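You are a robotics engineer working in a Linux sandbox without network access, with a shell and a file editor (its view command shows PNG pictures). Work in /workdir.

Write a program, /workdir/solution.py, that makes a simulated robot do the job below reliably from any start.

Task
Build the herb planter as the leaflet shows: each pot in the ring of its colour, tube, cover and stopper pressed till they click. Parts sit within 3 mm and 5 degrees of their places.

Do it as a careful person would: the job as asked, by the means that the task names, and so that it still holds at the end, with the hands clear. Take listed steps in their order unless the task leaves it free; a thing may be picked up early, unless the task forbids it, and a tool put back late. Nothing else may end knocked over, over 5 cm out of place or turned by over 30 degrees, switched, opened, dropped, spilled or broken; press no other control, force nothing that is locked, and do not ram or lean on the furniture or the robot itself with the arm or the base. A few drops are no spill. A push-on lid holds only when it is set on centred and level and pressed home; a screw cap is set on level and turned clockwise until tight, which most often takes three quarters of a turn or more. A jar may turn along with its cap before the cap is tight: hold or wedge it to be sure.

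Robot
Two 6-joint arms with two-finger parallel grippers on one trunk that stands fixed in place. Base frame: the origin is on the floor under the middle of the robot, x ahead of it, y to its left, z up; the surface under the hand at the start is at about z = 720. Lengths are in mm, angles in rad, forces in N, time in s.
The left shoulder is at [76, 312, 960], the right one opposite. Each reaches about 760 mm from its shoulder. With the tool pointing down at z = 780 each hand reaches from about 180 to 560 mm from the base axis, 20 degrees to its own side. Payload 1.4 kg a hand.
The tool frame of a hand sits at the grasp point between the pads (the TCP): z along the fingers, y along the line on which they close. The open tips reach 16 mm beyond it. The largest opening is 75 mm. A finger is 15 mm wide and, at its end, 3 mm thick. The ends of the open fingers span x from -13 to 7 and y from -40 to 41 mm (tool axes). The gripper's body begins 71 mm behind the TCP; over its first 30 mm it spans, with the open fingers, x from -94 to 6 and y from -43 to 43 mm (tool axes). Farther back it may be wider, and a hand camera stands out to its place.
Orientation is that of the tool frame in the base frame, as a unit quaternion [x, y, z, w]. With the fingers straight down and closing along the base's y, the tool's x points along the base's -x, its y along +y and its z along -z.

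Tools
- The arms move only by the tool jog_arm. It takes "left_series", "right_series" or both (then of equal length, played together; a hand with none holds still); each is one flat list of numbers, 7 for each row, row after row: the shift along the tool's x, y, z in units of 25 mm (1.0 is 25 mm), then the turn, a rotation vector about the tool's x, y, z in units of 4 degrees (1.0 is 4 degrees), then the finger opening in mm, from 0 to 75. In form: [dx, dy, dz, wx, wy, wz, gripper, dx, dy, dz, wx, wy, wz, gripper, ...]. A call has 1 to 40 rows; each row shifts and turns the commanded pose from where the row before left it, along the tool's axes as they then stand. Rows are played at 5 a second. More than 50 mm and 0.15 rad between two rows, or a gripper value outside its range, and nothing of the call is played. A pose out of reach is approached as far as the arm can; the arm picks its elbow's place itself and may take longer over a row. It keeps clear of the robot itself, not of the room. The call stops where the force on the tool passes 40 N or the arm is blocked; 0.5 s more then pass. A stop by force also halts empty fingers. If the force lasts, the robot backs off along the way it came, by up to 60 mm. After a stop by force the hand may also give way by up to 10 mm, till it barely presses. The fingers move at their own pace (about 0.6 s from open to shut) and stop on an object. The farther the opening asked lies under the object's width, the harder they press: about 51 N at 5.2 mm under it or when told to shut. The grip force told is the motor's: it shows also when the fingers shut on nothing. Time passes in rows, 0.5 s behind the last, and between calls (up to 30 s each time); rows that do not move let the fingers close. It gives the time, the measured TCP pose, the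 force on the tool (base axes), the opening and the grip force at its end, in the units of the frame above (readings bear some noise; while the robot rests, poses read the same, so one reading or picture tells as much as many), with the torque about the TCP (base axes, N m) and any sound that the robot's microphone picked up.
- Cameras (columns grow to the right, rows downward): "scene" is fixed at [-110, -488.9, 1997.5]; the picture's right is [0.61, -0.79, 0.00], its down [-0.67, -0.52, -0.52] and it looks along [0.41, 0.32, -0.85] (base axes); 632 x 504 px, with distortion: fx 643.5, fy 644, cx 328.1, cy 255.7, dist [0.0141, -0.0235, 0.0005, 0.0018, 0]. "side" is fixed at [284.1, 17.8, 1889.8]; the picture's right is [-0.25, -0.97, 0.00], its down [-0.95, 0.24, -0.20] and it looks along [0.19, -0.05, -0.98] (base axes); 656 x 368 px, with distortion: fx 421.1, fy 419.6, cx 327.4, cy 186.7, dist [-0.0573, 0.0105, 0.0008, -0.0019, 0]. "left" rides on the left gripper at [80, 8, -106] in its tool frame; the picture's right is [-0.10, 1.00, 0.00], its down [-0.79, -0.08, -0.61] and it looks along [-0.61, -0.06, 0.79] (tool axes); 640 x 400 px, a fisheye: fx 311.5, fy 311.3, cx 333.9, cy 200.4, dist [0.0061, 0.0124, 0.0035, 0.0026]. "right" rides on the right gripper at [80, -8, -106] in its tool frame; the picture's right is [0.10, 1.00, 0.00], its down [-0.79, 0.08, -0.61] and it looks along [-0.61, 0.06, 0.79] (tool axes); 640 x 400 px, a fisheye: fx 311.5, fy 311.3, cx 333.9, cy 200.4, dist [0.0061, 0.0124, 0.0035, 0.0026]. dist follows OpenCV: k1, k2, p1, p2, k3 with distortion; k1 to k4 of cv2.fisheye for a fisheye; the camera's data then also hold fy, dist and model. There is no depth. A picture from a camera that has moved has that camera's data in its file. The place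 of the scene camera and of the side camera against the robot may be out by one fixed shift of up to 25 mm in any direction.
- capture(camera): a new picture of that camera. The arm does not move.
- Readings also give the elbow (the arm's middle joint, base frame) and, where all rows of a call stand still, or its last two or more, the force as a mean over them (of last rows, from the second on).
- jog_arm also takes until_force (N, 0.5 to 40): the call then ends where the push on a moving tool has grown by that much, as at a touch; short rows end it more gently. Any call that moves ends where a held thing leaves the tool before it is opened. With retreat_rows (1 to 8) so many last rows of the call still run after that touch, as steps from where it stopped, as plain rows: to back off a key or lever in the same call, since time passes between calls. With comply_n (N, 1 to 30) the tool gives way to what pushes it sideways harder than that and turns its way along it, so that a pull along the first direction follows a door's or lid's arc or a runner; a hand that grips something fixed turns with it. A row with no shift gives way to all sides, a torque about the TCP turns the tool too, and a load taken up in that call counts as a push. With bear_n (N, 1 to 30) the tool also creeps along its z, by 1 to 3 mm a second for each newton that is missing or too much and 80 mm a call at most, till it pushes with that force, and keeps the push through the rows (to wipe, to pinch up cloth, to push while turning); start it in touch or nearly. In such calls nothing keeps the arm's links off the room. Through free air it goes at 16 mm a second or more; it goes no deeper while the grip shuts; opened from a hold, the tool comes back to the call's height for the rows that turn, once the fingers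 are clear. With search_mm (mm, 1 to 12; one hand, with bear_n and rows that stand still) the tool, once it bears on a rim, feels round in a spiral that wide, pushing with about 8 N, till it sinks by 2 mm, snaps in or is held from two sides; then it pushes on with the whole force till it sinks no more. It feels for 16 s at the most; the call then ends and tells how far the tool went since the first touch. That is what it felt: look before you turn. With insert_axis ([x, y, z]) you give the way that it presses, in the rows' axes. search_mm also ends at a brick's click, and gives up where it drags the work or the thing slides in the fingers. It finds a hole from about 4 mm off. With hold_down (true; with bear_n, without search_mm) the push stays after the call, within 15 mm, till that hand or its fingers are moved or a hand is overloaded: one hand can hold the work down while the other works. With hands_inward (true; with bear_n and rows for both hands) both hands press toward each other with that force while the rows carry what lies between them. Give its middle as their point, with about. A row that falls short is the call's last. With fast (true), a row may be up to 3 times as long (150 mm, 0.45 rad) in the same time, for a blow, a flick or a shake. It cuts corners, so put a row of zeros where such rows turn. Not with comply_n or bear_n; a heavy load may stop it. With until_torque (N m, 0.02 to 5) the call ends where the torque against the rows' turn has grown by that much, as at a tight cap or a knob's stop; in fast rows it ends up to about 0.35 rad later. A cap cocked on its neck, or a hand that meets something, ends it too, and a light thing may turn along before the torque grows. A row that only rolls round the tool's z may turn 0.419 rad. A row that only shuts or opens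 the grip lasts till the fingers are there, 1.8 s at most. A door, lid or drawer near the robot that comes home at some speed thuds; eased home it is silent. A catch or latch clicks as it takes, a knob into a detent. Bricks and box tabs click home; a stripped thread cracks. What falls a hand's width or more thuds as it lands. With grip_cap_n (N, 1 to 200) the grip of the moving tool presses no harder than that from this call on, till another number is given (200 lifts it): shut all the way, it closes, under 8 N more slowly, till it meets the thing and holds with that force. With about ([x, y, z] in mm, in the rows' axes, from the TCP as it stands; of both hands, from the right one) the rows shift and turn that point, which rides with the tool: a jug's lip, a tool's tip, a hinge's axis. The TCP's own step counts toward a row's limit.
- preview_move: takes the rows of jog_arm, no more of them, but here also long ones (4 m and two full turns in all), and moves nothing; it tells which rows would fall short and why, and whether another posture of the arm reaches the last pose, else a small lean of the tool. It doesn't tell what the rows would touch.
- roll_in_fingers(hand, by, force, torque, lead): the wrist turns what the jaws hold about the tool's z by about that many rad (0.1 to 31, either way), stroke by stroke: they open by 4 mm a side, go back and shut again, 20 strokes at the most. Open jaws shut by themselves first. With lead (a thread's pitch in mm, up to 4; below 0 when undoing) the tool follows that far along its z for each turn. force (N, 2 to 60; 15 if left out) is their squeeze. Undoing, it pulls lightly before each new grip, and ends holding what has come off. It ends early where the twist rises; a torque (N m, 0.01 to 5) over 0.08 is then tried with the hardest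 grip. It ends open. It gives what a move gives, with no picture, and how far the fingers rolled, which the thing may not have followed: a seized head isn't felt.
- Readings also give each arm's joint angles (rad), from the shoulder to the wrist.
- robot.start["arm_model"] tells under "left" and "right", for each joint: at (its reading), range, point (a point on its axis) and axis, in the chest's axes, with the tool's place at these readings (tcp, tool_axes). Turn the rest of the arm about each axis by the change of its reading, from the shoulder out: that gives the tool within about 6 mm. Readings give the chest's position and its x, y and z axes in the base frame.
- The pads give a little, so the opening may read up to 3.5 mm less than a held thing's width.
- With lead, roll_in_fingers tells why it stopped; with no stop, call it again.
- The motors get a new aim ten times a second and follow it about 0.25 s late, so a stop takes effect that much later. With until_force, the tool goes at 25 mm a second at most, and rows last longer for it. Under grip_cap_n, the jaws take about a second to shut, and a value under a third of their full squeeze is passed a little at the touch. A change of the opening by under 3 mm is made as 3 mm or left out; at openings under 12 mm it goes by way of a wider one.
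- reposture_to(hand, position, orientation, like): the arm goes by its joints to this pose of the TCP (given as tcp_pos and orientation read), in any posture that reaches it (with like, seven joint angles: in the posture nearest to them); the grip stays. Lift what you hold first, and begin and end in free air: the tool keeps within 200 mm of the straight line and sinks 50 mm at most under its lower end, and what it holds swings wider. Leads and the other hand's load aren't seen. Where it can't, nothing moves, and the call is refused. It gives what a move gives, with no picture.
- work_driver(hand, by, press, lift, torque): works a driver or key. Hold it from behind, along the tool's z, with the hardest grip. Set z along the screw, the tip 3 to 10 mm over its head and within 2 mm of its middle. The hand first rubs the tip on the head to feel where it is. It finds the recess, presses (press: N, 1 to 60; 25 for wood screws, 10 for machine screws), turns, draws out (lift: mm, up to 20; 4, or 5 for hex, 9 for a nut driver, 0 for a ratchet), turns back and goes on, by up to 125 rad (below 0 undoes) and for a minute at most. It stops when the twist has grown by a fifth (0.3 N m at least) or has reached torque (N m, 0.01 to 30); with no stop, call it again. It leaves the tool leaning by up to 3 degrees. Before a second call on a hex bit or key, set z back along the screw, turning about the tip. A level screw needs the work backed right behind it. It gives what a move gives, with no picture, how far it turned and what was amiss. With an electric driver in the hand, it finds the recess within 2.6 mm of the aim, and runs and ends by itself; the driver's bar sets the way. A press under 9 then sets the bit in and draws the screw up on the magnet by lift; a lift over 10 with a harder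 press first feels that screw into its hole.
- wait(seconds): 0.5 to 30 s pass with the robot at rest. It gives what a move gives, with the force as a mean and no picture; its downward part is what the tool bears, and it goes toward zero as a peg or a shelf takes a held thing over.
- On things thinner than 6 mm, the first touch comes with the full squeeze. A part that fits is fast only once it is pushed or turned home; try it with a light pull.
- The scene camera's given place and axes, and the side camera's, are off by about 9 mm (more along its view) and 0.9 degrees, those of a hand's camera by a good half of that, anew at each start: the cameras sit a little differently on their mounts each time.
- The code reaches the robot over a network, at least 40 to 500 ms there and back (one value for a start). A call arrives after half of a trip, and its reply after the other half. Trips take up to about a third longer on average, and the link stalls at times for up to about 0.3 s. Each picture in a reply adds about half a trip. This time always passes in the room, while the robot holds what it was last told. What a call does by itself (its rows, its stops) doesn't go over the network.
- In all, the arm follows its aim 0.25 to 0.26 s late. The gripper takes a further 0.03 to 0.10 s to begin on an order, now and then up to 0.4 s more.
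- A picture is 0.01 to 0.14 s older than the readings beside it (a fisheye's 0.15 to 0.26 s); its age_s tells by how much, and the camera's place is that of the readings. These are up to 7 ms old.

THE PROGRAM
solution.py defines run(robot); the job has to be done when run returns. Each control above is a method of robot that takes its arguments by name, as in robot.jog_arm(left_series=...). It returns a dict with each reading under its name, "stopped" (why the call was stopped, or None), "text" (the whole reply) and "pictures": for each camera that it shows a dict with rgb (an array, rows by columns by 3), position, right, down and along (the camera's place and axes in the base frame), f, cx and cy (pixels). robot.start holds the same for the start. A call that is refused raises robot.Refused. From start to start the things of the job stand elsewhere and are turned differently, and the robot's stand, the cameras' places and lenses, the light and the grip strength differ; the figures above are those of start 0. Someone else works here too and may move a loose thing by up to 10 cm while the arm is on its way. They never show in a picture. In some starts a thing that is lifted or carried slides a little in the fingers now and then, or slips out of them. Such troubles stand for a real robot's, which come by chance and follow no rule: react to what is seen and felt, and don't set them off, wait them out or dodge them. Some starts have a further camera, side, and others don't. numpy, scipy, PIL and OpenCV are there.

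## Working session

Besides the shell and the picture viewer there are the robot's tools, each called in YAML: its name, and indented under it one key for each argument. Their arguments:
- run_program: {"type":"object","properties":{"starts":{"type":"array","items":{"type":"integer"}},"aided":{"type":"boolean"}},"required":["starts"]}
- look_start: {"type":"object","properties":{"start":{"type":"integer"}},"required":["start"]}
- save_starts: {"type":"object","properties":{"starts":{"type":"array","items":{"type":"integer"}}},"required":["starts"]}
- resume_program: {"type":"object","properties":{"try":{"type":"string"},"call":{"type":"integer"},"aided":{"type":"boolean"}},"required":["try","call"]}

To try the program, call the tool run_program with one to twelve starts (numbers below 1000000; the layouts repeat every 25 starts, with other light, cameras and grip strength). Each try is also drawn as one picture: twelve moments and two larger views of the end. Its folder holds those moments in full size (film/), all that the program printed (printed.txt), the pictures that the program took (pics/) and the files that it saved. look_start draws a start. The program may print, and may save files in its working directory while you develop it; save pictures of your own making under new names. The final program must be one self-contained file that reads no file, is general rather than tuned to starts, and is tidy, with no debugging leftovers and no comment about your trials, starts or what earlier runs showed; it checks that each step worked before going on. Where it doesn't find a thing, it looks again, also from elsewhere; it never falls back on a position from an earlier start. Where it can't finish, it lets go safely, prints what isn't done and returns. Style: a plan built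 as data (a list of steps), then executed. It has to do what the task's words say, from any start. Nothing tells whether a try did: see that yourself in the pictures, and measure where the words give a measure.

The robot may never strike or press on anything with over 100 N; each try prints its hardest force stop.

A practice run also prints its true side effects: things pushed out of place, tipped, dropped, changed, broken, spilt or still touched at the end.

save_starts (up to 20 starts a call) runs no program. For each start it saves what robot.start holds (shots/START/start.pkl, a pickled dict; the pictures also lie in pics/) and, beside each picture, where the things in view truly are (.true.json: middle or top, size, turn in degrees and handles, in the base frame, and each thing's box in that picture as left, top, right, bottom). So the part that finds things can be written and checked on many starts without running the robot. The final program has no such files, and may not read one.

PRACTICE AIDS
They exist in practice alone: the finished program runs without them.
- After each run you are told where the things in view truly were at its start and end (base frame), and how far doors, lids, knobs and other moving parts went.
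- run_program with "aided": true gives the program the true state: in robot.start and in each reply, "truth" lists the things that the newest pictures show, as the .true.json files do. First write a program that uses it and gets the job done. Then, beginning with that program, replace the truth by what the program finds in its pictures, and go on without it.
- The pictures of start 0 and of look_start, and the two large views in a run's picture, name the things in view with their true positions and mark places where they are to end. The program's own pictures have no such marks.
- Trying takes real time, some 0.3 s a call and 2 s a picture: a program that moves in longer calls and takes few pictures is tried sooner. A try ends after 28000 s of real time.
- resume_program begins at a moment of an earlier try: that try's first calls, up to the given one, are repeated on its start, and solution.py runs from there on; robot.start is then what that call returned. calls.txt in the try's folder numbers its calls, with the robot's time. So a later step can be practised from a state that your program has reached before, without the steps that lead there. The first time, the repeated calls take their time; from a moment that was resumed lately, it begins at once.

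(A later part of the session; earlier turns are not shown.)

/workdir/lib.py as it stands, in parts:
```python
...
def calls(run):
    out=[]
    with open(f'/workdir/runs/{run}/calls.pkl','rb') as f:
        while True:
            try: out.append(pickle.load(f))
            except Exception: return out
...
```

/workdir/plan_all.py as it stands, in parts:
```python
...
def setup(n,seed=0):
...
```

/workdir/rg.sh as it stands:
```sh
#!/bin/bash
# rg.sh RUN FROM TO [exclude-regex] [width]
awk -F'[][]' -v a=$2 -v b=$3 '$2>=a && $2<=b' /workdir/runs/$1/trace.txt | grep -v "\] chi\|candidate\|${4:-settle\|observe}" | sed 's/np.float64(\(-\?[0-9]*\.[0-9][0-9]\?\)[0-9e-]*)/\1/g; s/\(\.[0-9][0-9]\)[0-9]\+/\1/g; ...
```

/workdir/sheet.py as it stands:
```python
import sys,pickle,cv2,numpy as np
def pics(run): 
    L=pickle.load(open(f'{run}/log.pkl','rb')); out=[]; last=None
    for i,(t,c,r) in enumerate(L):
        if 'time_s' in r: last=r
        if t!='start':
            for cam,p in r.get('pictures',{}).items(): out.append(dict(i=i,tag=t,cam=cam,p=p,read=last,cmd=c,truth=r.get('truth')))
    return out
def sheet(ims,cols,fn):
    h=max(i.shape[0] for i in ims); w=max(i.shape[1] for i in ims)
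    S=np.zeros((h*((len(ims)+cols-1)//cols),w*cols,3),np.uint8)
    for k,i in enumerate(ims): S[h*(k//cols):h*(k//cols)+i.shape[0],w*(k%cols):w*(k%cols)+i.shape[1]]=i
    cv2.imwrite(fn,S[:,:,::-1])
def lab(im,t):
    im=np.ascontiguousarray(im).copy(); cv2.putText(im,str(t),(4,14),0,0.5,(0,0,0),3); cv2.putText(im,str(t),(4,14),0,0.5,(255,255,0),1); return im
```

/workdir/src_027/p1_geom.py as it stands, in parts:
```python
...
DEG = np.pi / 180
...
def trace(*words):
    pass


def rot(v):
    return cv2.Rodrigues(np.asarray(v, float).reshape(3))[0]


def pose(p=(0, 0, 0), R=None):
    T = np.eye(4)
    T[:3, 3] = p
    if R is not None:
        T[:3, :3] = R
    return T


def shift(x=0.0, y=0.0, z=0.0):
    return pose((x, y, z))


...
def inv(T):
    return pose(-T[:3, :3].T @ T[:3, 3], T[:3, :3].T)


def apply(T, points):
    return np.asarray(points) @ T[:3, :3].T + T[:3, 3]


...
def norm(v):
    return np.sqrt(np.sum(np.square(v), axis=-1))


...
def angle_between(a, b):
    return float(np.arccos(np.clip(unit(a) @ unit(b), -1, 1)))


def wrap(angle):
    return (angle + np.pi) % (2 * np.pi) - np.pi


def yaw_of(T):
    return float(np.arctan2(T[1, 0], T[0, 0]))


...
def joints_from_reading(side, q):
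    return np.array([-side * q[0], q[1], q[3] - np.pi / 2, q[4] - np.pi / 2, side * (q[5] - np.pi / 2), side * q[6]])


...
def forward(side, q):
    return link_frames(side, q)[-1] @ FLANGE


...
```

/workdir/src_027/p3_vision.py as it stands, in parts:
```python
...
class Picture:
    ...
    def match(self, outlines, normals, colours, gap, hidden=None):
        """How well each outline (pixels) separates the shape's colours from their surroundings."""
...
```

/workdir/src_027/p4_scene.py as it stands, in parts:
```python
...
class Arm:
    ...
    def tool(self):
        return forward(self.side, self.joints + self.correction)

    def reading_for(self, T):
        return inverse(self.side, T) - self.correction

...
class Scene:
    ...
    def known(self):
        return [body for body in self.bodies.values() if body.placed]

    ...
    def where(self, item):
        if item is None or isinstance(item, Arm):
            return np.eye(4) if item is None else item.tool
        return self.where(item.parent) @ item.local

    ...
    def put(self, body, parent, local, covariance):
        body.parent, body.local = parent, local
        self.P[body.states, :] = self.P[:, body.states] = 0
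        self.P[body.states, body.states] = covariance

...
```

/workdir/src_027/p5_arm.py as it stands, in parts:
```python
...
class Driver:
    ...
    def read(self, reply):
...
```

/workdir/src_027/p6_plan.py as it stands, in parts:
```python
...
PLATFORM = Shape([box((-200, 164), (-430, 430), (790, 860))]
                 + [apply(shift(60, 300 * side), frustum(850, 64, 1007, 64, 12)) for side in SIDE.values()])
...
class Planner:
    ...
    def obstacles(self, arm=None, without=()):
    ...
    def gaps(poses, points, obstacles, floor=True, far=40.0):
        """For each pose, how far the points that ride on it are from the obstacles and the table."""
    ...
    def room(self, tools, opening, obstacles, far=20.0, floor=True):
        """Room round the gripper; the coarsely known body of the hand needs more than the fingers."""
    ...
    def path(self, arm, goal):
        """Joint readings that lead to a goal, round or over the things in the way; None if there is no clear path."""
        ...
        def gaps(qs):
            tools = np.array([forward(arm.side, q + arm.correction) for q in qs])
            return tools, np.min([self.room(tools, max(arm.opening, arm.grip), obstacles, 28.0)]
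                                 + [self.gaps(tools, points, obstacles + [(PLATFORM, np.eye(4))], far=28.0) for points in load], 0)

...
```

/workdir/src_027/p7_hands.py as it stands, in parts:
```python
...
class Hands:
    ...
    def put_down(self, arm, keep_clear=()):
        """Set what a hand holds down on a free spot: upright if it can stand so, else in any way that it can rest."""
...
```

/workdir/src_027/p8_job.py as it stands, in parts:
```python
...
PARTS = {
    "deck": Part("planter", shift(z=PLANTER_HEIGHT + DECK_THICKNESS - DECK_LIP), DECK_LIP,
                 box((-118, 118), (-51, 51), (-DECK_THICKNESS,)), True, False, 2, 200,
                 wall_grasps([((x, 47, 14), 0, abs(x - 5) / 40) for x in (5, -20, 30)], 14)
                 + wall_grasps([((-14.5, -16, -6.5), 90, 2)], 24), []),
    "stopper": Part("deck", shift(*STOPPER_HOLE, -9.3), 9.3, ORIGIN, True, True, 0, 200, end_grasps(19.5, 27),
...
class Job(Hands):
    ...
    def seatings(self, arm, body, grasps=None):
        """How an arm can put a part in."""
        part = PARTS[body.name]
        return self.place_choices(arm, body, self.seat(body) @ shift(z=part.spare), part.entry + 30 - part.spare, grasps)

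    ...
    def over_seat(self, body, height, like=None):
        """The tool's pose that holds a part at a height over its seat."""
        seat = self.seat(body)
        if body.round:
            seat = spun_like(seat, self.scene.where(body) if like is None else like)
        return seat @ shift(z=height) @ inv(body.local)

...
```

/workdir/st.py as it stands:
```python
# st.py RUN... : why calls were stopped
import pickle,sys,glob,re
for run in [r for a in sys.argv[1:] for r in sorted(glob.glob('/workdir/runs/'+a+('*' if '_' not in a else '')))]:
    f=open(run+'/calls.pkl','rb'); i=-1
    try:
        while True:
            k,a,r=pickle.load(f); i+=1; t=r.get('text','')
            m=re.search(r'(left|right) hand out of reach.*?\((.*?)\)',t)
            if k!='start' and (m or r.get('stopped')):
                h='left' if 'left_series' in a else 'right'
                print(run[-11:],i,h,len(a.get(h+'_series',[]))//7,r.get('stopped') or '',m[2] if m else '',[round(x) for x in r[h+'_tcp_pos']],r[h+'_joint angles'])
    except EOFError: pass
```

```bash
cd /workdir; cp -r src src_027; python sm.py 027; python st.py 027; tail -30 runs/027_start9/trace.txt | cut -c1-200
```

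```text
027_start1 find@42 | draw@75 | deck@205 fr <111 left tool> !112:right arm was stopped on its w fr <139 left tool> !140:right arm was stopped on its w fr p1 | stopper@338 fl fl p2 | tube@487 fr fr H p1 | float@561 fr p1 | cover@684 fr H p3 | orange@749 fl p1 | purple@803 fl p1 | yellow@857 fl p1 | chk@868 | chk@893 | end@894 | time 1914 cpu 176
027_start10 find@42 | draw@88 | deck@168 fr p2 | stopper@252 fl p3 | tube@376 fr H p3 | float@448 fr p1 | cover@535 fr p2 | orange@588 fl p1 | purple@639 fl p1 | yellow@687 fl p1 | chk@696 | chk@721 | end@722 | time 1816 cpu 152
027_start12 find@42 | draw@80 | deck@143 fr p1 | stopper@220 fl p1 | tube@350 fr H p2 | float@426 fr p2 | cover@573 fr H P12 p4 | orange@625 fl p1 | purple@680 fl p1 | yellow@735 fl p1 | chk@744 | chk@774 | end@775 | time 1967 cpu 155
027_start13 find@41 | draw@78 | deck@196 fr fr p1 | stopper@269 fl p1 | tube@394 fr H p1 | float@461 fr p1 | cover@566 fr H p3 | orange@615 fl p1 | purple@727 fl H p1 | yellow@780 fl p1 | chk@789 | chk@814 | end@815 | time 1962 cpu 173
027_start14 find@42 | draw@82 | deck@201 fr !109:right arm has no clear path !110:right arm has no clear path !112:right arm has no clear path !114:right arm has no clear path !116:right arm has no clear path fr !153:right arm has no clear path p2 | stopper@346 fl !341:left arm was stopped on its wa p9 | tube@472 fr H p3 | float@540 fr p1 | cover@632 fr H p1 | orange@697 fl p1 | purple@751 fl p1 | yellow@835 fl H p1 | chk@847 | chk@873 | end@874 | time 1945 cpu 195
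027_start4 find@42 | draw@83 | deck@153 fr p1 | stopper@221 fl p1 | tube@318 fr H p1 | float@386 fr p1 | cover@595 fl fl H p3 | orange@648 fl p1 | purple@701 fl p1 | yellow@771 fl p1 | chk@867 | chk@892 | end@893 | time 1919 cpu 189
027_start6 find@42 | draw@80 | deck@137 fr p1 | stopper@220 fr p2 | tube@343 fr H p2 | float@414 fr p2 | cover@557 fr <475 None stopped in row 8 (right hand): the arm was bl> !476:right arm was stopped on its w P12 P20 p2 | orange@608 fr p1 | purple@665 fl p1 | yellow@721 fr p1 | chk@729 | chk@752 | end@753 | time 1756 cpu 150
027_start9 find@42 | draw@94 | deck@157 fr p1 | stopper@243 fr p2 | tube@351 fr H p1 | float@429 fr p2 | cover@575 fr H p4 | orange@646 fl p1 | purple@761 fl <673 left tool> !674:left arm was stopped on its wa fl H p1 | end@842 fl !810:left arm was stopped on its wa !813:right arm was stopped on its w !816:right arm was stopped on its w !819:right arm was stopped on its w !822:right arm was stopped on its w !825:right arm was stopped on its w !828:right arm was stopped on its w !831:right arm was stopped on its w | time 2064 cpu 167
/027_start1 111 right 7 stopped in row 7 (right hand): the held thing left the tool; the commanded pose is now the measured one  [419, -269, 818] [0.113, 0.476, 0.0, 1.88, 0.766, 1.372, -1.538]
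/027_start1 139 right 7 stopped in row 7 (right hand): the held thing left the tool; the commanded pose is now the measured one  [417, -249, 815] [0.07, 0.475, 0.0, 1.902, 0.737, 1.161, -1.555]
027_start14 340 left 3  row 2: the arm would meet the other arm; short by 5.0 mm and 0.0 rad [371, 61, 815] [0.665, 0.696, 0.0, 1.543, 0.843, 1.489, -0.4]
/027_start6 475 right 8 stopped in row 8 (right hand): the arm was blocked; the commanded pose is now the measured one  [402, -35, 862] [0.688, 0.255, 0.0, 2.41, -0.538, 1.681, 0.138]
/027_start9 673 left 7 stopped in row 7 (left hand): the held thing left the tool; the commanded pose is now the measured one  [496, 145, 846] [0.38, 0.684, 0.0, 1.438, 0.721, 1.822, 0.565]
/027_start9 809 left 6  row 5: the arm would meet the other arm; short by 7.0 mm and 0.017 rad [367, -202, 885] [1.141, 1.0, 0.0, 0.834, 0.747, 2.152, 0.625]
/027_start9 812 right 5  row 1: the arm would meet the other arm; short by 8.0 mm and 0.017 rad [271, -323, 964] [-0.096, -0.089, 0.0, 1.969, 1.23, 1.545, -0.157]
/027_start9 815 right 5  row 1: the arm would meet the other arm; short by 6.0 mm and 0.0 rad [269, -323, 968] [-0.096, -0.089, 0.0, 1.953, 1.258, 1.546, -0.157]
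/027_start9 818 right 5  row 1: the arm would meet the other arm; short by 8.0 mm and 0.0 rad [266, -323, 969] [-0.096, -0.089, 0.0, 1.951, 1.267, 1.546, -0.157]
/027_start9 821 right 5  row 1: the arm would meet the other arm; short by 7.0 mm and 0.0 rad [264, -323, 970] [-0.096, -0.089, 0.0, 1.951, 1.278, 1.546, -0.157]
/027_start9 824 right 5  row 1: the arm would meet the other arm; short by 7.0 mm and 0.0 rad [262, -322, 970] [-0.096, -0.089, 0.0, 1.951, 1.288, 1.546, -0.157]
/027_start9 827 right 5  row 1: the arm would meet the other arm; short by 7.0 mm and 0.017 rad [261, -322, 970] [-0.096, -0.089, 0.0, 1.951, 1.293, 1.546, -0.157]
/027_start9 830 right 5  row 1: the arm would meet the other arm; short by 7.0 mm and 0.017 rad [260, -322, 970] [-0.094, -0.089, 0.0, 1.95, 1.299, 1.546, -0.157]
[797] observe left {'yellow pot': 0.81}
[797] take miss yellow pot [ 1.64 -0.26  0.18] 0 room 20.0
[798] gripped 53.0 33.9
[801] chi yellow pot 0 2 0.79
[801] observe left {'yellow pot': 0.79}
[801] in hand yellow pot 0.7927497 [-0.2   0.02 -1.57  0.   -0.05  0.  ]
[805] chi yellow pot 0 1 0.75
[805] chi orange pot 0 3 0.81
[805] chi purple pot 0 0 0.89
[805] observe left {'deck': None, 'yellow pot': 0.75, 'orange pot': 0.81, 'purple pot': 0.89}
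[805] in hand yellow pot 0.74918485 [-1.19  0.01 -2.    0.   -0.03 -0.  ]
[805] lookers 1
[808] chi yellow pot 0 0 0.73
[808] chi orange pot 0 2 0.77
[808] chi purple pot 0 1 0.86
[808] observe left {'deck': None, 'yellow pot': 0.73, 'orange pot': 0.77, 'purple pot': 0.86}
[808] in hand yellow pot 0.7324524 [-1.41 -0.02 -2.1  -0.   -0.03 -0.  ]
[810] TROUBLE set the yellow pot in its ring the left arm was stopped on its way 
[813] TROUBLE set the yellow pot in its ring the right arm was stopped on its way 
[816] TROUBLE set the yellow pot in its ring the right arm was stopped on its way 
[819] TROUBLE set the yellow pot in its ring the right arm was stopped on its way 
[822] TROUBLE set the yellow pot in its ring the right arm was stopped on its way 
[825] TROUBLE set the yellow pot in its ring the right arm was stopped on its way 
[828] TROUBLE set the yellow pot in its ring the right arm was stopped on its way 
[831] TROUBLE set the yellow pot in its ring the right arm was stopped on its way 
[835] chi yellow pot 0 1 0.76
[835] observe left {'yellow pot': 0.76}
[835] in hand yellow pot 0.7605188 [-0.98  0.04 -1.86  0.   -0.04 -0.  ]
[842] DONE take the hands away
[842] real time 2064 cpu 167
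```

View /workdir/start0/pics/000_scene.png

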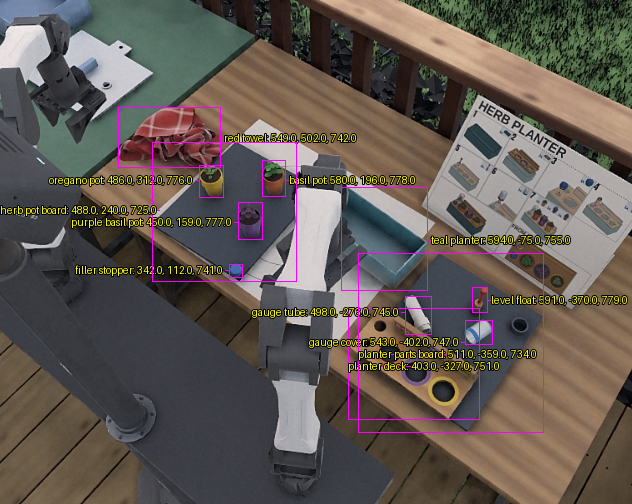

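```bash
cd /workdir; cat lib.py plan_all.py | head -120; bash rg.sh 027_start14 82 160
```

```text
import glob,pickle,json
for f in sorted(glob.glob('/workdir/src/p*.py')): exec(compile(open(f).read(),f,'exec'))
np.set_printoptions(precision=2,suppress=True,linewidth=200)
from sheet import sheet,lab,pics
def draw(pic,shape,T,screens=(),k=1,im=None,col=(0,255,0)):
    if im is None: im=cv2.resize(np.clip(255*(pic.rgb/255)**.7,0,255).astype(np.uint8),None,fx=k,fy=k,interpolation=cv2.INTER_CUBIC)
    e,_=pic.visible_edges(shape,T,screens)
    if len(e):
        for u,v in pic.trace(T,e)[0]: cv2.circle(im,(int(round((u+.5)*k*8-4)),int(round((v+.5)*k*8-4))),6,col,-1,cv2.LINE_AA,3)
    return im
def crop(pic,shape,T,screens=(),size=300,t=''):
    c=apply(T,shape.centre); uv=pic.project(c); r=max(20,1.15*shape.radius*311/norm(c)); k=size/2/r
    M=np.array([[k,0,size/2-k*uv[0]],[0,k,size/2-k*uv[1]]])
    im=cv2.warpAffine(np.clip(255*(pic.rgb/255)**.7,0,255).astype(np.uint8),M,(size,size),flags=cv2.INTER_CUBIC)
    e,_=pic.visible_edges(shape,T,screens)
    if len(e):
        for u,v in pic.trace(T,e)[0]@M[:,:2].T+M[:,2]: cv2.circle(im,(int(u*8),int(v*8)),6,(0,255,0),-1,cv2.LINE_AA,3)
    return lab(im,t)
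def mount0(h):
    s=SIDE[h]; U,_,V=np.linalg.svd(np.array([[-.098*s,-.7866,-.610],[.9951,-.0785*s,-.059*s],[0,-.613,.790]])); return pose((79.5,7.65*s,-106.3),U@V)
def calls(run):
    out=[]
    with open(f'/workdir/runs/{run}/calls.pkl','rb') as f:
        while True:
            try: out.append(pickle.load(f))
            except Exception: return out
TRUE={'planter':'teal planter','deck':'planter deck','orange pot':'basil pot','purple pot':'purple basil pot','yellow pot':'oregano pot','float':'level float','tube':'gauge tube','cover':'gauge cover','stopper':'filler stopper','pot board':'herb pot board','parts board':'planter parts board'}
def truth0(s):
    T={}
    for f in glob.glob(f'/workdir/shots/{s%25}/pics/*.true.json'):
        for t in json.load(open(f))['things']: T[t['name']]=t
    return T
def replay(run):
    arms=[Arm('left'),Arm('right')]; sc=Scene(arms,things()); P=[]
    for k,a,r in calls(run):
        if 'time_s' in r:
            for arm in arms: sc.follow(arm,joints_from_reading(arm.side,r[arm.name+'_joint angles'])); arm.opening=r[arm.name+'_gripper_width']
        if k=='capture': P.append(Picture(r['pictures'][a['camera']],arms[a['camera']=='right']))
    return sc,P
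def tracks(run):
    C=calls(run); out=[]; P={}
    SH={'PALM':PALM,'CAMERA_MOUNT':CAMERA_MOUNT,'F1':FINGERS[1],'F-1':FINGERS[-1],'FOREARM':FOREARM,'WRIST':WRIST,**{b.name:b.shape for b in things()}}
    class T(dict):
        @property
        def pic(t):
            if t['n'] not in P: P[t['n']]=Picture(C[t['n']][2]['pictures'][t['arm']],Arm(t['arm']))
            return P[t['n']]
    with open(f'/workdir/runs/{run}/tracks.pkl','rb') as f:
        while True:
            try: t=T(pickle.load(f))
            except Exception: return out
            t['scr']=[(SH[n],P_,m) for n,P_,m in t['scr'] if n in SH]; t['shape']=SH.get(t['name']); t['run']=run; out.append(t)
# offline check of the planning on layouts, from the true places (lying parts get a random direction); seed>0 also displaces things
from lib import *
import sys,time
class Fake:
    Refused=Exception
    def __init__(s,n): s.start=pickle.load(open(f'/workdir/shots/{n%25}/start.pkl','rb'))
def setup(n,seed=0):
    rng=np.random.default_rng(seed*100+n); job=Job(Fake(n)); sc=job.scene; T=truth0(n)
    T.setdefault('herb pot board',dict(centre=[470,260,725],yaw=-90,tilt=0,foot_top_z=[720,730]))
    for arm in job.arms: arm.joints=arm.reading_for(station(arm,*HOME)); arm.grip=arm.opening=75
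    for name in ['pot board','parts board','cups','planter','deck','float','tube','cover','orange pot','purple pot','yellow pot','stopper']:
        b=sc[name]
        if name=='cups': sc.put(b,sc['parts board'],np.eye(4),0); continue
        t=T[TRUE[name]]; best=(-99,None)
        for k in range(60):
            c=np.array(t['centre']); z0=t['foot_top_z'][0]
            if seed and name not in('float','deck','planter') and not b.fixed: c=c+rng.uniform(0,70)*rot(Z*rng.uniform(0,7))@X
            if b.round and 60<t['tilt']<120:
                a=(t['yaw']-90)*DEG if name=='tube' and t['tilt']==88 and not seed else rng.uniform(0,6.28)
                R=turn(Z,a)@b.shape.rests[-1][0]
            else: R=turn(Z,t['yaw']*DEG)@b.shape.rests[0][0]
            m=apply(R,b.shape.centre); W=pose((c[0]-m[0],c[1]-m[1],TABLE if b.floor else sc.ground(c[None])[0][0]))@R
            g=job.planner.gaps(W[None],b.shape.points,[(o.shape,sc.where(o)) for o in sc.known() if 'board' not in o.name],False)[0]
            if g>best[0]: best=(g,W)
            if g>(5 if seed else -1) or not b.round or name=='float': break
        sc.put(b,None,best[1],0)
    job.front=max(apply(b.local,b.shape.corners)[:,0].min() for b in sc.known() if 'board' in b.name)-45
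    return job
def moved(job):
    sc=job.scene; pl=sc['planter']; notes=[]
    for _ in range(5):
        start=pl.local; goal,bl=job.berth(); bl=[b for b in bl if b.name!='deck']
        if not bl: break
        b=bl[0]; st=sc.where(b); ok=False; picks=job.picks(b)[:12]
        for where in itertools.islice(job.free_spots(b,st,apply(st,b.shape.centre),[(pl.shape,T) for T in between(start,goal,16)]),60):
            if any(job.place_choices(c.arm,b,where,45,[c.grasp]) for c in picks): b.local=where; ok=True; break
        notes.append('aside %s %s'%(b.name,ok or 'NONE'))
        if not ok: break
    pl.local=goal; notes.append('%d,%d'%tuple(goal[:2,3]))
    return notes
if __name__=='__main__':
  seed=int(sys.argv[1])
  for n in map(int,sys.argv[2:]):
    job=setup(n,seed); sc=job.scene; t0=time.time(); out=moved(job)
    for step in PLAN[2:10]:
        name=step.arguments[0]; b=sc[name]
        lying=[o for o in sc.known() if o.round and not o.parent and abs(o.local[2,2])<.5]
        us={a:job.usable(a,b) for a in job.arms}; c=job.best_pick(b,us); how=''
        if c is None: c=job.best_pick(b,us,lying); how='!'
        if c is None: c=job.any_pick(b,1); how='PUT'
        if c is None or how or c.rating<-1:
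            m=apply(b.local,b.shape.centre)
            out.append('%s:%s@%d,%d'%(name[:4],'NONE' if c is None else '%s%s%.1f'%(c.arm.name[0],how,c.rating),*m[:2]))
        sc.put(b,sc[PARTS[name].host],PARTS[name].seat,0)
        if name=='deck': b.top=798
    print(n,*out,'%ds'%(time.time()-t0),flush=True)
[82] DONE draw the planter near
[90] fetch deck right -0.72 18 [ -0.99 -0.1 0.12 -0.09 0.99 0.03 -0.12 0.02 -0.99 271.01 -409.19 750.77]
[104] descent [-0.69 0.3 -1.07]
[105] take miss deck [ 0.33 0.52 -0.97] 22 room 4.3
[106] gripped 19.9 55.1
[109] in hand deck 0.94 [-0.06 0.07 1.01 -0. -0. 0. ]
[109] TROUBLE lay the deck into the planter the right arm has no clear path 
[110] TROUBLE lay the deck into the planter the right arm has no clear path 
[112] TROUBLE lay the deck into the planter the right arm has no clear path 
[114] TROUBLE lay the deck into the planter the right arm has no clear path 
[116] TROUBLE lay the deck into the planter the right arm has no clear path 
[122] in hand deck 0.94 [-0.05 0.69 -1.72 -0.12 -0. 0. ]
[136] fetch deck right -0.45 18 [ -0. -1. 0. -1. 0. 0.01 -0.01 -0. -1. 299.24 -353.71 750.68]
[148] descent [-0.77 -0.75 -0.14]
[149] take miss deck [-0.37 -0.63 0.16] 22 room 4.2
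[150] gripped 19.9 55.3
[153] in hand deck 0.96 [ 0. 0.41 -0.04 0. 0. 0. ]
[153] TROUBLE lay the deck into the planter the right arm has no clear path 
[158] in hand deck 0.96 [ 0.02 0.38 -0.07 0. 0. 0. ]
[159] lookers 2
```

```bash
cd /workdir; export OMP_NUM_THREADS=1; cat > np14.py <<'EOF'
from plan_all import *
job=setup(14); sc=job.scene
C=calls('027_start14')
for n in (109,153):
    tr={}
    for k,a,r in C[:n+1]:
        for t in r.get('truth') or []: tr[t['name']]=t
        if 'time_s' in r: last=r
    p=tr['teal planter']; sc['planter'].local=pose((*p['centre'][:2],720),rot(Z*p['yaw']*DEG))
    for arm in job.arms: arm.joints=joints_from_reading(arm.side,last[arm.name+'_joint angles']); arm.opening=last[arm.name+'_gripper_width']; arm.grip=0
    arm=job.arms[0]; d=sc['deck']; t=tr['planter deck']
    best=None
    for g in PARTS['deck'].grasps:
        W=arm.tool@inv(g.tool); e=norm(apply(W,d.shape.centre)-t['centre'])+100*abs(wrap(yaw_of(W)-t['yaw']*DEG))+200*angle_between(W[:3,2],Z)
        if best is None or e<best[0]: best=(e,g)
    g=best[1]; sc.put(d,arm,inv(g.tool),0); job.grasps[arm]=g
    print(n,best[0],t['centre'],t['yaw'],p['centre'],p['yaw'],arm.tool[:3,3],np.degrees(arm.joints))
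    ch=job.seatings(arm,d); tool=job.over_seat(d,38,ch[0].tool@d.local); goal=arm.reading_for(tool); print(np.degrees(goal))
    pl=job.planner; ob=pl.obstacles(arm); load=apply(d.local,d.shape.points)
    for q in np.linspace(arm.joints,goal,9):
        T=forward(arm.side,q)[None]
        print(T[0,:3,3],pl.room(T,20,ob,28.),pl.gaps(T,load,ob,far=28.),pl.gaps(T,load,[(PLATFORM,np.eye(4))],far=28.))
    print(pl.path(arm,goal))
EOF
python np14.py
```

```text
109 20.843084459501 [265.0, -397.0, 797.0] 94.0 [403.0, -33.0, 755.0] -91.0 [ 281.11 -414.68  797.4 ] [-23.2   22.12  34.1  -51.9    0.68  27.39]Traceback (most recent call last):
  File "/workdir/np14.py", line 18, in <module>
    ch=job.seatings(arm,d); tool=job.over_seat(d,38,ch[0].tool@d.local); goal=arm.reading_for(tool); print(np.degrees(goal))
                                                    ~~^^^
IndexError: list index out of range
```

```bash
cd /workdir; export OMP_NUM_THREADS=1; sed -i "s/    for g in PARTS\['deck'\].grasps:/    for g in job.usable(arm,d):/" np14.py; sed -i "s/^    print(n,best/    print(g.tool[:3].ravel());print(n,best/" np14.py; python np14.py
```

```text
[ 1.  -0.   0.   6.5 -0.  -1.   0.  47.   0.   0.  -1.  24.5]
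109 212.0087773499891 [265.0, -397.0, 797.0] 94.0 [403.0, -33.0, 755.0] -91.0 [ 281.11 -414.68  797.4 ] [-23.2   22.12  34.1  -51.9    0.68  27.39]
[ 37.86  57.46 -43.43 -14.03   0.    51.14]
[ 281.11 -414.68  797.4 ] [28.] [19.18] [3.51]
[ 329.18 -396.31  806.25] [28.] [10.45] [22.18]
[ 373.4  -366.62  815.02] [21.55] [7.28] [28.]
[ 411.39 -326.69  823.63] [17.99] [5.3] [28.]
[ 441.06 -278.08  831.96] [28.] [1.11] [28.]
[ 460.71 -222.77  839.92] [28.] [9.79] [28.]
[ 469.11 -163.04  847.39] [28.] [24.09] [28.]
[ 465.55 -101.37  854.28] [28.] [28.] [28.]
[449.88 -40.32 860.5 ] [28.] [28.] [28.]
None
[ -0.   -1.    0.  -14.5  -1.    0.    0.  -17.5   0.    0.   -1.    4. ]
153 11.781817064752925 [319.0, -336.0, 801.0] -1.0 [403.0, -33.0, 755.0] -91.0 [ 304.73 -355.    801.03] [ -3.72   8.82  49.97 -60.49   1.71  92.48]
[ 37.24  48.62 -22.44 -26.17   0.   -38.24]
[ 304.73 -355.    801.03] [28.] [17.53] [28.]
[ 330.02 -331.8   809.49] [28.] [-0.95] [28.]
[ 351.96 -301.18  817.03] [28.] [-0.2] [28.]
[ 369.94 -263.91  823.61] [28.] [-0.95] [28.]
[ 383.42 -220.98  829.16] [28.] [4.48] [28.]
[ 391.97 -173.57  833.61] [27.46] [23.35] [28.]
[ 395.29 -123.01  836.92] [28.] [27.54] [28.]
[393.23 -70.72 839.05] [28.] [28.] [28.]
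[385.76 -18.2  840.  ] [28.] [28.] [28.]
[array([-0.07, -0.04,  0.73, -0.73,  0.03,  1.62]), array([ 0.65,  0.85, -0.39, -0.46,  0.  , -0.67])]
```

```bash
cd /workdir; export OMP_NUM_THREADS=1; cat > np14.py <<'EOF'
from plan_all import *
job=setup(14); sc=job.scene
C=calls('027_start14')
for n in (109,110,112,114,116,153):
    tr={}
    for k,a,r in C[:n+1]:
        for t in r.get('truth') or []: tr[t['name']]=t
        if 'time_s' in r: last=r
    p=tr['teal planter']; sc['planter'].local=pose((*p['centre'][:2],720),rot(Z*p['yaw']*DEG))
    for arm in job.arms: arm.joints=joints_from_reading(arm.side,last[arm.name+'_joint angles']); arm.opening=last[arm.name+'_gripper_width']; arm.grip=0
    arm=job.arms[0]; d=sc['deck']; t=tr['planter deck']
    if n in (109,153):
      best=None
      for g in PARTS['deck'].grasps:
        W=arm.tool@inv(g.tool); e=norm(apply(W,d.shape.centre)-t['centre'])+100*abs(wrap(yaw_of(W)-t['yaw']*DEG))+200*angle_between(W[:3,2],Z)
        if best is None or e<best[0]: best=(e,g)
      g=best[1]; sc.put(d,arm,inv(g.tool),0); job.grasps[arm]=g
    print(n,best[0],t['centre'],t['yaw'],arm.tool[:3,3],np.degrees(arm.joints))
    def show(tool):
        goal=arm.reading_for(tool); pl=job.planner; ob=pl.obstacles(arm); load=apply(d.local,d.shape.points)
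        P=pl.path(arm,goal); print('goal',tool[:3,3],np.degrees(goal),'path',P and len(P))
        if P is None and n in(109,116,153):
          for q in np.linspace(arm.joints,goal,7):
            T=forward(arm.side,q)[None]
            print('  ',T[0,:3,3],pl.room(T,20,ob,28.),pl.gaps(T,load,ob,far=28.),pl.gaps(T,load,[(PLATFORM,np.eye(4))],far=28.))
    ch=job.seatings(arm,d)
    if ch: show(job.over_seat(d,38,ch[0].tool@d.local))
    else:
        job.park=lambda a:0
        job.set_down=lambda a,b,w: show(shift(z=45)@w@inv(b.local))
        job.put_down(arm)
EOF
python np14.py
```

```text
109 20.843084459501 [265.0, -397.0, 797.0] 94.0 [ 281.11 -414.68  797.4 ] [-23.2   22.12  34.1  -51.9    0.68  27.39]
goal [ 305.5 -349.5  795. ] [-20.85  14.53  44.84 -59.37   0.   -69.15] path None
   [ 281.11 -414.68  797.4 ] [28.] [27.74] [28.]
   [ 278.84 -399.62  797.54] [28.] [22.44] [28.]
   [ 279.68 -385.24  797.3 ] [28.] [12.67] [8.69]
   [ 283.36 -372.39  796.8 ] [28.] [17.4] [-6.38]
   [ 289.38 -361.81  796.16] [28.] [19.08] [-5.11]
   [ 297.03 -354.06  795.52] [28.] [21.51] [6.91]
   [ 305.5 -349.5  795. ] [28.] [21.27] [28.]
110 20.843084459501 [267.0, -398.0, 840.0] 94.0 [ 283.3  -414.98  841.24] [-23.09  15.58  30.61 -42.79   0.68  27.27]
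goal [ 305.5 -349.5  795. ] [-20.85  14.53  44.84 -59.37   0.   -69.15] path None
112 20.843084459501 [269.0, -399.0, 883.0] 94.0 [ 285.48 -415.87  885.41] [-23.09  10.89  25.11 -33.28   0.68  27.22]
goal [ 305.5 -349.5  795. ] [-20.85  14.53  44.84 -59.37   0.   -69.15] path None
114 20.843084459501 [269.0, -399.0, 927.0] 94.0 [ 286.38 -415.26  929.63] [-22.98   7.51  18.4  -23.88   0.79  27.1 ]
goal [ 305.5 -349.5  795. ] [-20.85  14.53  44.84 -59.37   0.   -69.15] path None
116 20.843084459501 [271.0, -400.0, 972.0] 94.0 [ 288.3  -415.71  974.46] [-22.92   6.42   9.29 -14.03   0.79  26.99]
goal [ 305.5 -349.5  795. ] [-20.85  14.53  44.84 -59.37   0.   -69.15] path None
   [ 288.3  -415.71  974.46] [28.] [28.] [28.]
   [ 293.53 -404.08  941.88] [28.] [28.] [28.]
   [ 298.26 -391.53  909.65] [28.] [28.] [28.]
   [ 302.25 -379.01  878.33] [28.] [28.] [9.75]
   [ 305.13 -367.39  848.44] [28.] [17.86] [8.96]
   [ 306.4  -357.38  820.51] [28.] [10.5] [16.38]
   [ 305.5 -349.5  795. ] [28.] [21.27] [28.]
153 11.781817064752925 [319.0, -336.0, 801.0] -1.0 [ 304.73 -355.    801.03] [ -3.72   8.82  49.97 -60.49   1.71  92.48]
goal [385.76 -18.2  840.  ] [ 37.24  48.62 -22.44 -26.17   0.   -38.24] path 2
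```

```bash
cd /workdir; export OMP_NUM_THREADS=1; cat >> np14.py <<'EOF'
arm=job.arms[0]
for k,a,r in C[:117]:
    if 'time_s' in r: last=r
arm.joints=joints_from_reading(arm.side,last['right_joint angles'])
goal=np.radians([-20.85,14.53,44.84,-59.37,0,-69.15]); G=forward(-1,goal)
pl=job.planner; ob=pl.obstacles(arm)
g=[g for g in PARTS['deck'].grasps if abs(g.tool[0,3]+14.5)<3]
for gg in g: print(gg.tool[:3].ravel())
EOF
python np14.py | tail -10; python - <<'EOF'
import re
s=open('/workdir/np14.py').read()
s=s.replace("for n in (109,110,112,114,116,153):","for n in (109,116):").split("arm=job.arms[0]\nfor k")[0]
s=s.replace("for q in np.linspace(arm.joints,goal,7):","for q in list(np.linspace(arm.reading_for(tool@shift(z=-150)),goal,7)):")
s=s.replace("[(PLATFORM,np.eye(4))],far=28.))","[(PLATFORM,np.eye(4))],far=28.),{b.name:round(pl.gaps(T,load,[(b.shape,sc.where(b))],False,28.)[0]) for b in sc.known() if b is not d and pl.gaps(T,load,[(b.shape,sc.where(b))],False,28.)[0]<28})")
exec(s)
EOF
```

```text
[ -0.    -1.    -0.   -14.5   -0.98   0.    -0.21 -15.28   0.21   0.    -0.98   4.08]
[ -0.   -1.    0.  -14.5  -1.    0.    0.  -17.5   0.    0.   -1.    4. ]
[ -0.    -1.     0.   -14.5   -0.98   0.     0.21 -19.65  -0.21   0.    -0.98   3.46]
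[ -0.    -1.     0.   -14.5   -0.91   0.     0.41 -21.64  -0.41   0.    -0.91   2.48]
[ -0.    -1.     0.   -14.5   -0.81   0.     0.59 -23.39  -0.59   0.    -0.81   1.11]
[  0.     1.     0.   -14.5    0.98  -0.     0.21 -16.72   0.21   0.    -0.98   4.08]
[  0.    1.    0.  -14.5   1.   -0.    0.  -14.5   0.    0.   -1.    4. ]
[  0.     1.    -0.   -14.5    0.98  -0.    -0.21 -12.35  -0.21   0.    -0.98   3.46]
[  0.     1.    -0.   -14.5    0.91  -0.    -0.41 -10.36  -0.41   0.    -0.91   2.48]
[  0.     1.    -0.   -14.5    0.81  -0.    -0.59  -8.61  -0.59   0.    -0.81   1.11]
109 20.843084459501 [265.0, -397.0, 797.0] 94.0 [ 281.11 -414.68  797.4 ] [-23.2   22.12  34.1  -51.9    0.68  27.39]
goal [ 305.5 -349.5  795. ] [-20.85  14.53  44.84 -59.37   0.   -69.15] path None
   [ 305.5 -349.5  945. ] [28.] [28.] [28.] {}
   [ 311.76 -351.88  918.61] [28.] [28.] [28.] {}
   [ 315.4  -353.27  892.39] [28.] [28.] [28.] {}
   [ 316.49 -353.69  866.64] [28.] [28.] [28.] {}
   [ 315.12 -353.16  841.65] [28.] [7.95] [28.] {'float': 8}
   [ 311.41 -351.75  817.69] [28.] [11.81] [28.] {'float': 12}
   [ 305.5 -349.5  795. ] [28.] [21.27] [28.] {'float': 21, 'cover': 26}
116 20.843084459501 [271.0, -400.0, 972.0] 94.0 [ 288.3  -415.71  974.46] [-22.92   6.42   9.29 -14.03   0.79  26.99]
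goal [ 305.5 -349.5  795. ] [-20.85  14.53  44.84 -59.37   0.   -69.15] path None
   [ 305.5 -349.5  945. ] [28.] [28.] [28.] {}
   [ 311.76 -351.88  918.61] [28.] [28.] [28.] {}
   [ 315.4  -353.27  892.39] [28.] [28.] [28.] {}
   [ 316.49 -353.69  866.64] [28.] [28.] [28.] {}
   [ 315.12 -353.16  841.65] [28.] [7.95] [28.] {'float': 8}
   [ 311.41 -351.75  817.69] [28.] [11.81] [28.] {'float': 12}
   [ 305.5 -349.5  795. ] [28.] [21.27] [28.] {'float': 21, 'cover': 26}
```

```bash
cd /workdir; bash rg.sh 027_start14 236 346 "settle\|observe\|in hand"; python tv.py 2>&1 | head -5; cat tv.py | head -30
```

```text
[239] lookers 2
[249] peck stopper 0 bias 0.0 [-1.7 -1.99 -2.4 ] [ 0.25 -0.69 -0.79] 1.3 [0.4, -1.3, 6.8]
[253] further [ 0.72 -0.49 0.59] [3.0, -2.2, 4.5]
[260] peck stopper 1 bias 0.0 [ 0.6 1.42 -3.67] [ 1.11 3.05 -1.9 ] 0.7 [-0.2, -0.9, 4.1]
[267] peck stopper 2 bias -1.5 [-3.04 -2.16 -3.06] [-2.4 -0.11 -0.71] 0.9 [1.0, -1.4, 5.7]
[274] peck stopper 3 bias -0.7 [-1.86 -2.53 -2.33] [-1.18 -0.89 -0.48] 0.1 [0.0, 0.3, 5.7]
[278] further [ 1.23 -0.71 0.14] [0.0, 0.2, 8.1]
[285] peck stopper 4 bias 0.0 [-2.02 -2.78 -2.54] [-0.79 -0.92 -0.67] 0.2 [1.0, -0.9, 6.6]
[289] further [ 0.89 -0.69 0.48] [-2.8, 0.9, 7.0]
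[296] peck stopper 5 bias 0.6 [-0.52 0.57 -4.62] [-0.08 2.51 -2.76] 0.7 [-0.3, -1.2, -0.5]
[303] peck stopper 6 bias -0.0 [-2.94 -2.59 -2.47] [-1.87 -0.77 -0.51] 0.1 [0.5, -1.1, 4.8]
[307] further [ 1.77 -0.64 0.41] [-0.2, -0.5, 9.4]
[314] peck stopper 7 bias 0.5 [-0.85 -2.35 -2.05] [ 0.11 -1.3 -0.82] 0.5 [0.4, -1.9, 6.0]
[318] further [ 1.29 -0.82 0.39] [1.6, -1.8, 9.7]
[331] peck stopper 8 bias 1.1 [-1.01 0.62 -5.49] [-0.01 2.34 -4.36] 0.5 [0.2, 0.0, 1.3]
[335] further [ 1.46 -8.7 0.44] [-0.7, -0.4, 3.3]
[337] home stopper 0 [1.04 0.5 0.36] [0.1, 0.3, 4.0]
[339] home stopper 6 [ 1.73 -1.59 0.29] [-0.4, -0.5, 9.5]
[340] heard/stopped snap None
[341] TROUBLE press the stopper in the left arm was stopped on its way 
[342] before release stopper [1.03 0.49 0.54]
[346] DONE press the stopper in
0
Traceback (most recent call last):
  File "/workdir/tv.py", line 25, in <module>
    sheet([show(t,refit(t)) for t in ims],min(6,len(ims)),'v/a.jpg')
    ~~~~~^^^^^^^^^^^^^^^^^^^^^^^^^^^^^^^^^^^^^^^^^^^^^^^^^^^^^^^^^^^
# tv.py NAMES(,) FILTER RUN... : refit logged tracks with the present shapes and draw them
from lib import *
import sys
def refit(t,shape=None,wide=0):
    shape=shape or t['shape']; pic=t.pic; S=t['S']+spread(wide,wide,pose(shape.centre))
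    return pic.fit(shape,t['ex'],S,t['scr'],t['T'] if t['q'] else pic.slide(shape,t['ex'],t['scr'],12))
def show(t,fit,size=330,shape=None):
    pic=t.pic; shape=shape or t['shape']; T=fit.pose if fit else t['ex']
    c=apply(T,shape.centre); uv=pic.project(c); r=max(20,1.15*shape.radius*311/norm(c)); k=size/2/r
    M=np.array([[k,0,size/2-k*uv[0]],[0,k,size/2-k*uv[1]]])
    im=cv2.warpAffine(np.clip(255*(pic.rgb/255)**.75,0,255).astype(np.uint8),M,(size,size),flags=cv2.INTER_CUBIC)
    e,seen=pic.visible_edges(shape,T,t['scr'])
    if len(e):
        px,n=pic.trace(T,e); gap,con,like=pic.find_edges(px,n,e[:,COLOUR],2)
        for (u,v),g,c_,l in zip(px@M[:,:2].T+M[:,2],gap,con,like):
            cv2.circle(im,(int(u*8),int(v*8)),9,(255,255,0) if l<.3 else (0,200,255) if c_<.055 else (255,0,0) if abs(g)>1 else (0,255,0),-1,cv2.LINE_AA,3)
    return lab(im,'%s %s:%d q%s>%.2f s%.1f'%(t['name'],t['run'][2:].replace('start',''),t['n'],t['q'] and round(float(t['q']),2),fit.quality if fit else 0,seen))
if __name__=='__main__':
    ims=[]
    for run in sys.argv[3:]:
        for t in tracks(run):
            n,q,d,held=t['n'],t['q'],norm(apply(t['ex'],t['shape'].centre)),t['parent'] in SIDE
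            if t['name'] in sys.argv[1].split(',') and eval(sys.argv[2]): ims.append(t)
    print(len(ims)); ims=[ims[i] for i in np.unique(np.linspace(0,len(ims)-1,min(18,len(ims))).astype(int))]
    sheet([show(t,refit(t)) for t in ims],min(6,len(ims)),'v/a.jpg')
```

```bash
cd /workdir; for r in runs/02[57]_*; do echo $r; grep -h "peck\|further" $r/trace.txt | grep -v "pot" | sed 's/  */ /g' | awk '/peck/{printf "\n%s", $0} /further/{printf "   ->%s", $0}' | grep -v "^$" | sed 's/\[[0-9]*\] //g; s/further//; s/\[-\?[0-9.]*, -\?[0-9.]*, -\?[0-9.]*\]//g' | cut -c1-140; done 2>/dev/null | grep -c peck
```

```text
126
```

```bash
cd /workdir; cat > pk.py <<'EOF'
import re,glob,sys,numpy as np
for run in [r for a in sys.argv[1:] for r in sorted(glob.glob('/workdir/runs/'+a+('*' if '_' not in a else '')))]:
    rows=[]
    for l in open(run+'/trace.txt'):
        m=re.match(r'\[(\d+)\] peck (\w+) (\d+) bias (\S+) \[(.*?)\] \[(.*?)\] (\S+)',l)
        if m: rows.append([m[2],int(m[3]),np.array(m[5].split(),float),np.array(m[6].split(),float),None])
        m=re.match(r'\[(\d+)\]   further \[(.*?)\]',l)
        if m and rows and rows[-1][4] is None and not pot: rows[-1][4]=np.array(m[2].split(),float)
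        if '] peck' in l: pot='pot' in l
    s=''
    for n,k,b,a,f in rows:
        if k==0: s+='\n  %s %-7s'%(run[-11:].replace('start',''),n)
        s+=' (%.1f,%.1f,%.1f)%s'%(*a,'' if f is None else '>%.0f'%f[1])
    print(s[1:])
EOF
python pk.py 025 027
```

```text
  025_10 stopper (-1.8,-1.5,-1.5) (0.5,0.6,-5.8)>-8
  025_10 tube    (-2.1,-2.0,0.4) (-4.0,-6.1,0.3) (-2.0,-2.1,0.2) (0.2,0.7,-5.7)>-14
  025_10 float   (-2.3,-4.8,0.9) (-0.5,-0.9,-2.4)
  025_10 float   (-1.6,-4.7,0.3) (-0.1,1.4,-4.8)>-8
  025_11 stopper (-0.7,-0.5,-4.5)>-8
  025_11 tube    (-4.1,-2.4,0.3) (0.2,0.8,-2.7)>-10
  025_11 float   (-0.1,-1.2,-0.3)>-17
  025_11 cover   (1.0,3.5,0.5) (-0.2,-0.7,-4.7)>-9
  025_13 stopper (0.0,1.5,-3.3)>-10
  025_13 tube    (-0.3,0.7,-4.2)>-13
  025_13 float   (1.7,2.6,1.4) (-1.7,2.1,0.3) (-4.2,-3.0,1.0) (-1.2,0.3,-1.2)>-1 (-0.1,-1.3,-1.7)>-9
  025_13 cover   (-1.9,-2.3,-0.7) (-3.8,0.6,-0.3) (0.9,0.5,-3.6)>-10

  /025_2 stopper (-2.8,2.6,2.4) (-2.4,0.1,2.5) (-0.4,-0.6,0.2)>-7
  /025_2 tube    (-0.1,0.5,-5.6)>-11
  /025_2 float   (-1.7,-3.3,1.0) (1.2,1.1,-1.5)>-3 (0.8,0.9,-4.1)>-9
  /025_2 cover   (-4.9,1.9,0.1) (-1.6,1.4,0.4)>0 (0.6,-0.9,-4.6)>-8
  025_23 stopper (-1.9,-2.4,0.2) (0.9,-0.3,-9.8)>-10
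  025_23 tube    (-3.5,-1.3,-0.3) (-2.2,-2.4,-0.4) (-0.4,0.5,-5.6)>-14
  025_23 float   (-2.1,0.3,-0.1)>-11
  025_23 cover   (-1.5,2.5,-0.2) (0.5,-0.7,-4.3)>-9
  /025_3 stopper (0.5,0.5,-5.1)>-7
  /025_3 tube    (-1.1,0.6,-3.1)>-10
  /025_3 float   (-3.5,2.1,0.7) (0.9,-0.6,-6.8)>-10
  /025_3 cover   (-0.9,1.6,-0.8)>-1 (0.1,-0.7,-3.0)>-8
  /025_8 stopper (-1.2,-3.8,0.5) (0.5,-0.0,-6.8)>-8
  /025_8 tube    (-3.8,-2.7,0.8) (-0.4,0.5,-4.5)>-12
  /025_8 float   (1.9,-0.3,-0.7)>-6
  /025_8 cover   (-3.6,1.4,0.0) (-2.3,0.9,0.5) (0.8,-0.5,-4.9)>-9
  /027_1 stopper (-2.9,-3.5,0.3) (-0.4,0.5,-6.6)>-8
  /027_1 tube    (-0.3,0.5,-3.0)>-11
  /027_1 float   (0.9,-1.9,-0.2)>-9
  /027_1 cover   (-0.3,3.5,-0.2) (-0.2,2.4,-0.5) (0.5,0.3,-2.0)>-7
  027_10 stopper (-2.6,-1.2,-0.9) (-1.9,-2.6,0.2) (0.5,1.3,-5.5)>-11
  027_10 tube    (0.5,-3.3,-3.4) (-0.8,-2.7,-0.1) (0.2,1.0,-2.8)>-9
  027_10 float   (0.7,-1.3,-3.8)>-6
  027_10 cover   (-1.6,-1.8,-0.7) (-0.9,0.2,-4.2)>-7
  027_12 stopper (-0.2,0.7,-4.0)>-8
  027_12 tube    (-0.0,-4.0,-0.0) (-0.4,0.7,-4.0)>-9
  027_12 float   (3.3,-2.4,0.9) (0.4,1.0,-15.6)>-9
  027_12 cover   (-2.7,-0.6,-0.6) (-2.4,0.2,-0.2) (-2.2,-1.1,-0.3) (-1.2,-0.0,-0.3)>-9
  027_13 stopper (-0.9,-0.3,-4.6)>-7
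  027_13 tube    (-0.5,0.9,-1.5)>-10
  027_13 float   (-0.2,-1.7,-1.1)>-10
  027_13 cover   (-1.8,1.6,-0.2) (-2.6,2.2,-0.1) (0.9,-0.8,-3.5)>-9
  027_14 stopper (0.2,-0.7,-0.8)>-0 (1.1,3.0,-1.9) (-2.4,-0.1,-0.7) (-1.2,-0.9,-0.5)>-1 (-0.8,-0.9,-0.7)>-1 (-0.1,2.5,-2.8) (-1.9,-0.8,-0.5)>-1 (0.1,-1.3,-0.8)>-1 (-0.0,2.3,-4.4)>-9
  027_14 tube    (0.9,-4.2,0.6) (-1.3,-2.0,0.6) (0.4,1.1,-3.2)>-8
  027_14 float   (0.6,-0.5,-4.7)>-14
  027_14 cover   (-0.7,-0.4,-2.2)>-9
  /027_4 stopper (0.4,-0.6,-1.6)>-7
  /027_4 tube    (-0.1,0.4,-3.3)>-10
  /027_4 float   (-0.7,2.0,-0.1)>-11
  /027_4 cover   (2.1,2.7,-0.6) (2.4,-1.0,-0.7) (-0.5,-0.2,-7.3)>-9
  /027_6 stopper (2.3,0.2,0.2)>-0 (0.0,0.4,-2.6)>-7
  /027_6 tube    (-3.5,-3.2,-0.0) (-0.8,0.5,-4.6)>-16
  /027_6 float   (-6.9,-1.0,-0.2) (1.7,0.7,-5.9)>-12
  /027_6 cover   (-0.4,0.5,-5.2)>-9
  /027_6 cover   (-0.1,-0.1,-5.3)>-9
  /027_9 stopper (3.7,-0.9,-1.4) (-0.0,0.6,-4.3)>-9
  /027_9 tube    (0.0,0.8,0.3)>-7
  /027_9 float   (-0.7,-5.7,0.1) (0.9,1.1,-8.3)>-10
  /027_9 cover   (0.8,0.9,-1.4)>-2 (-3.8,-1.1,-0.9) (-2.8,0.5,-0.7) (0.6,0.0,-5.1)>-9
```

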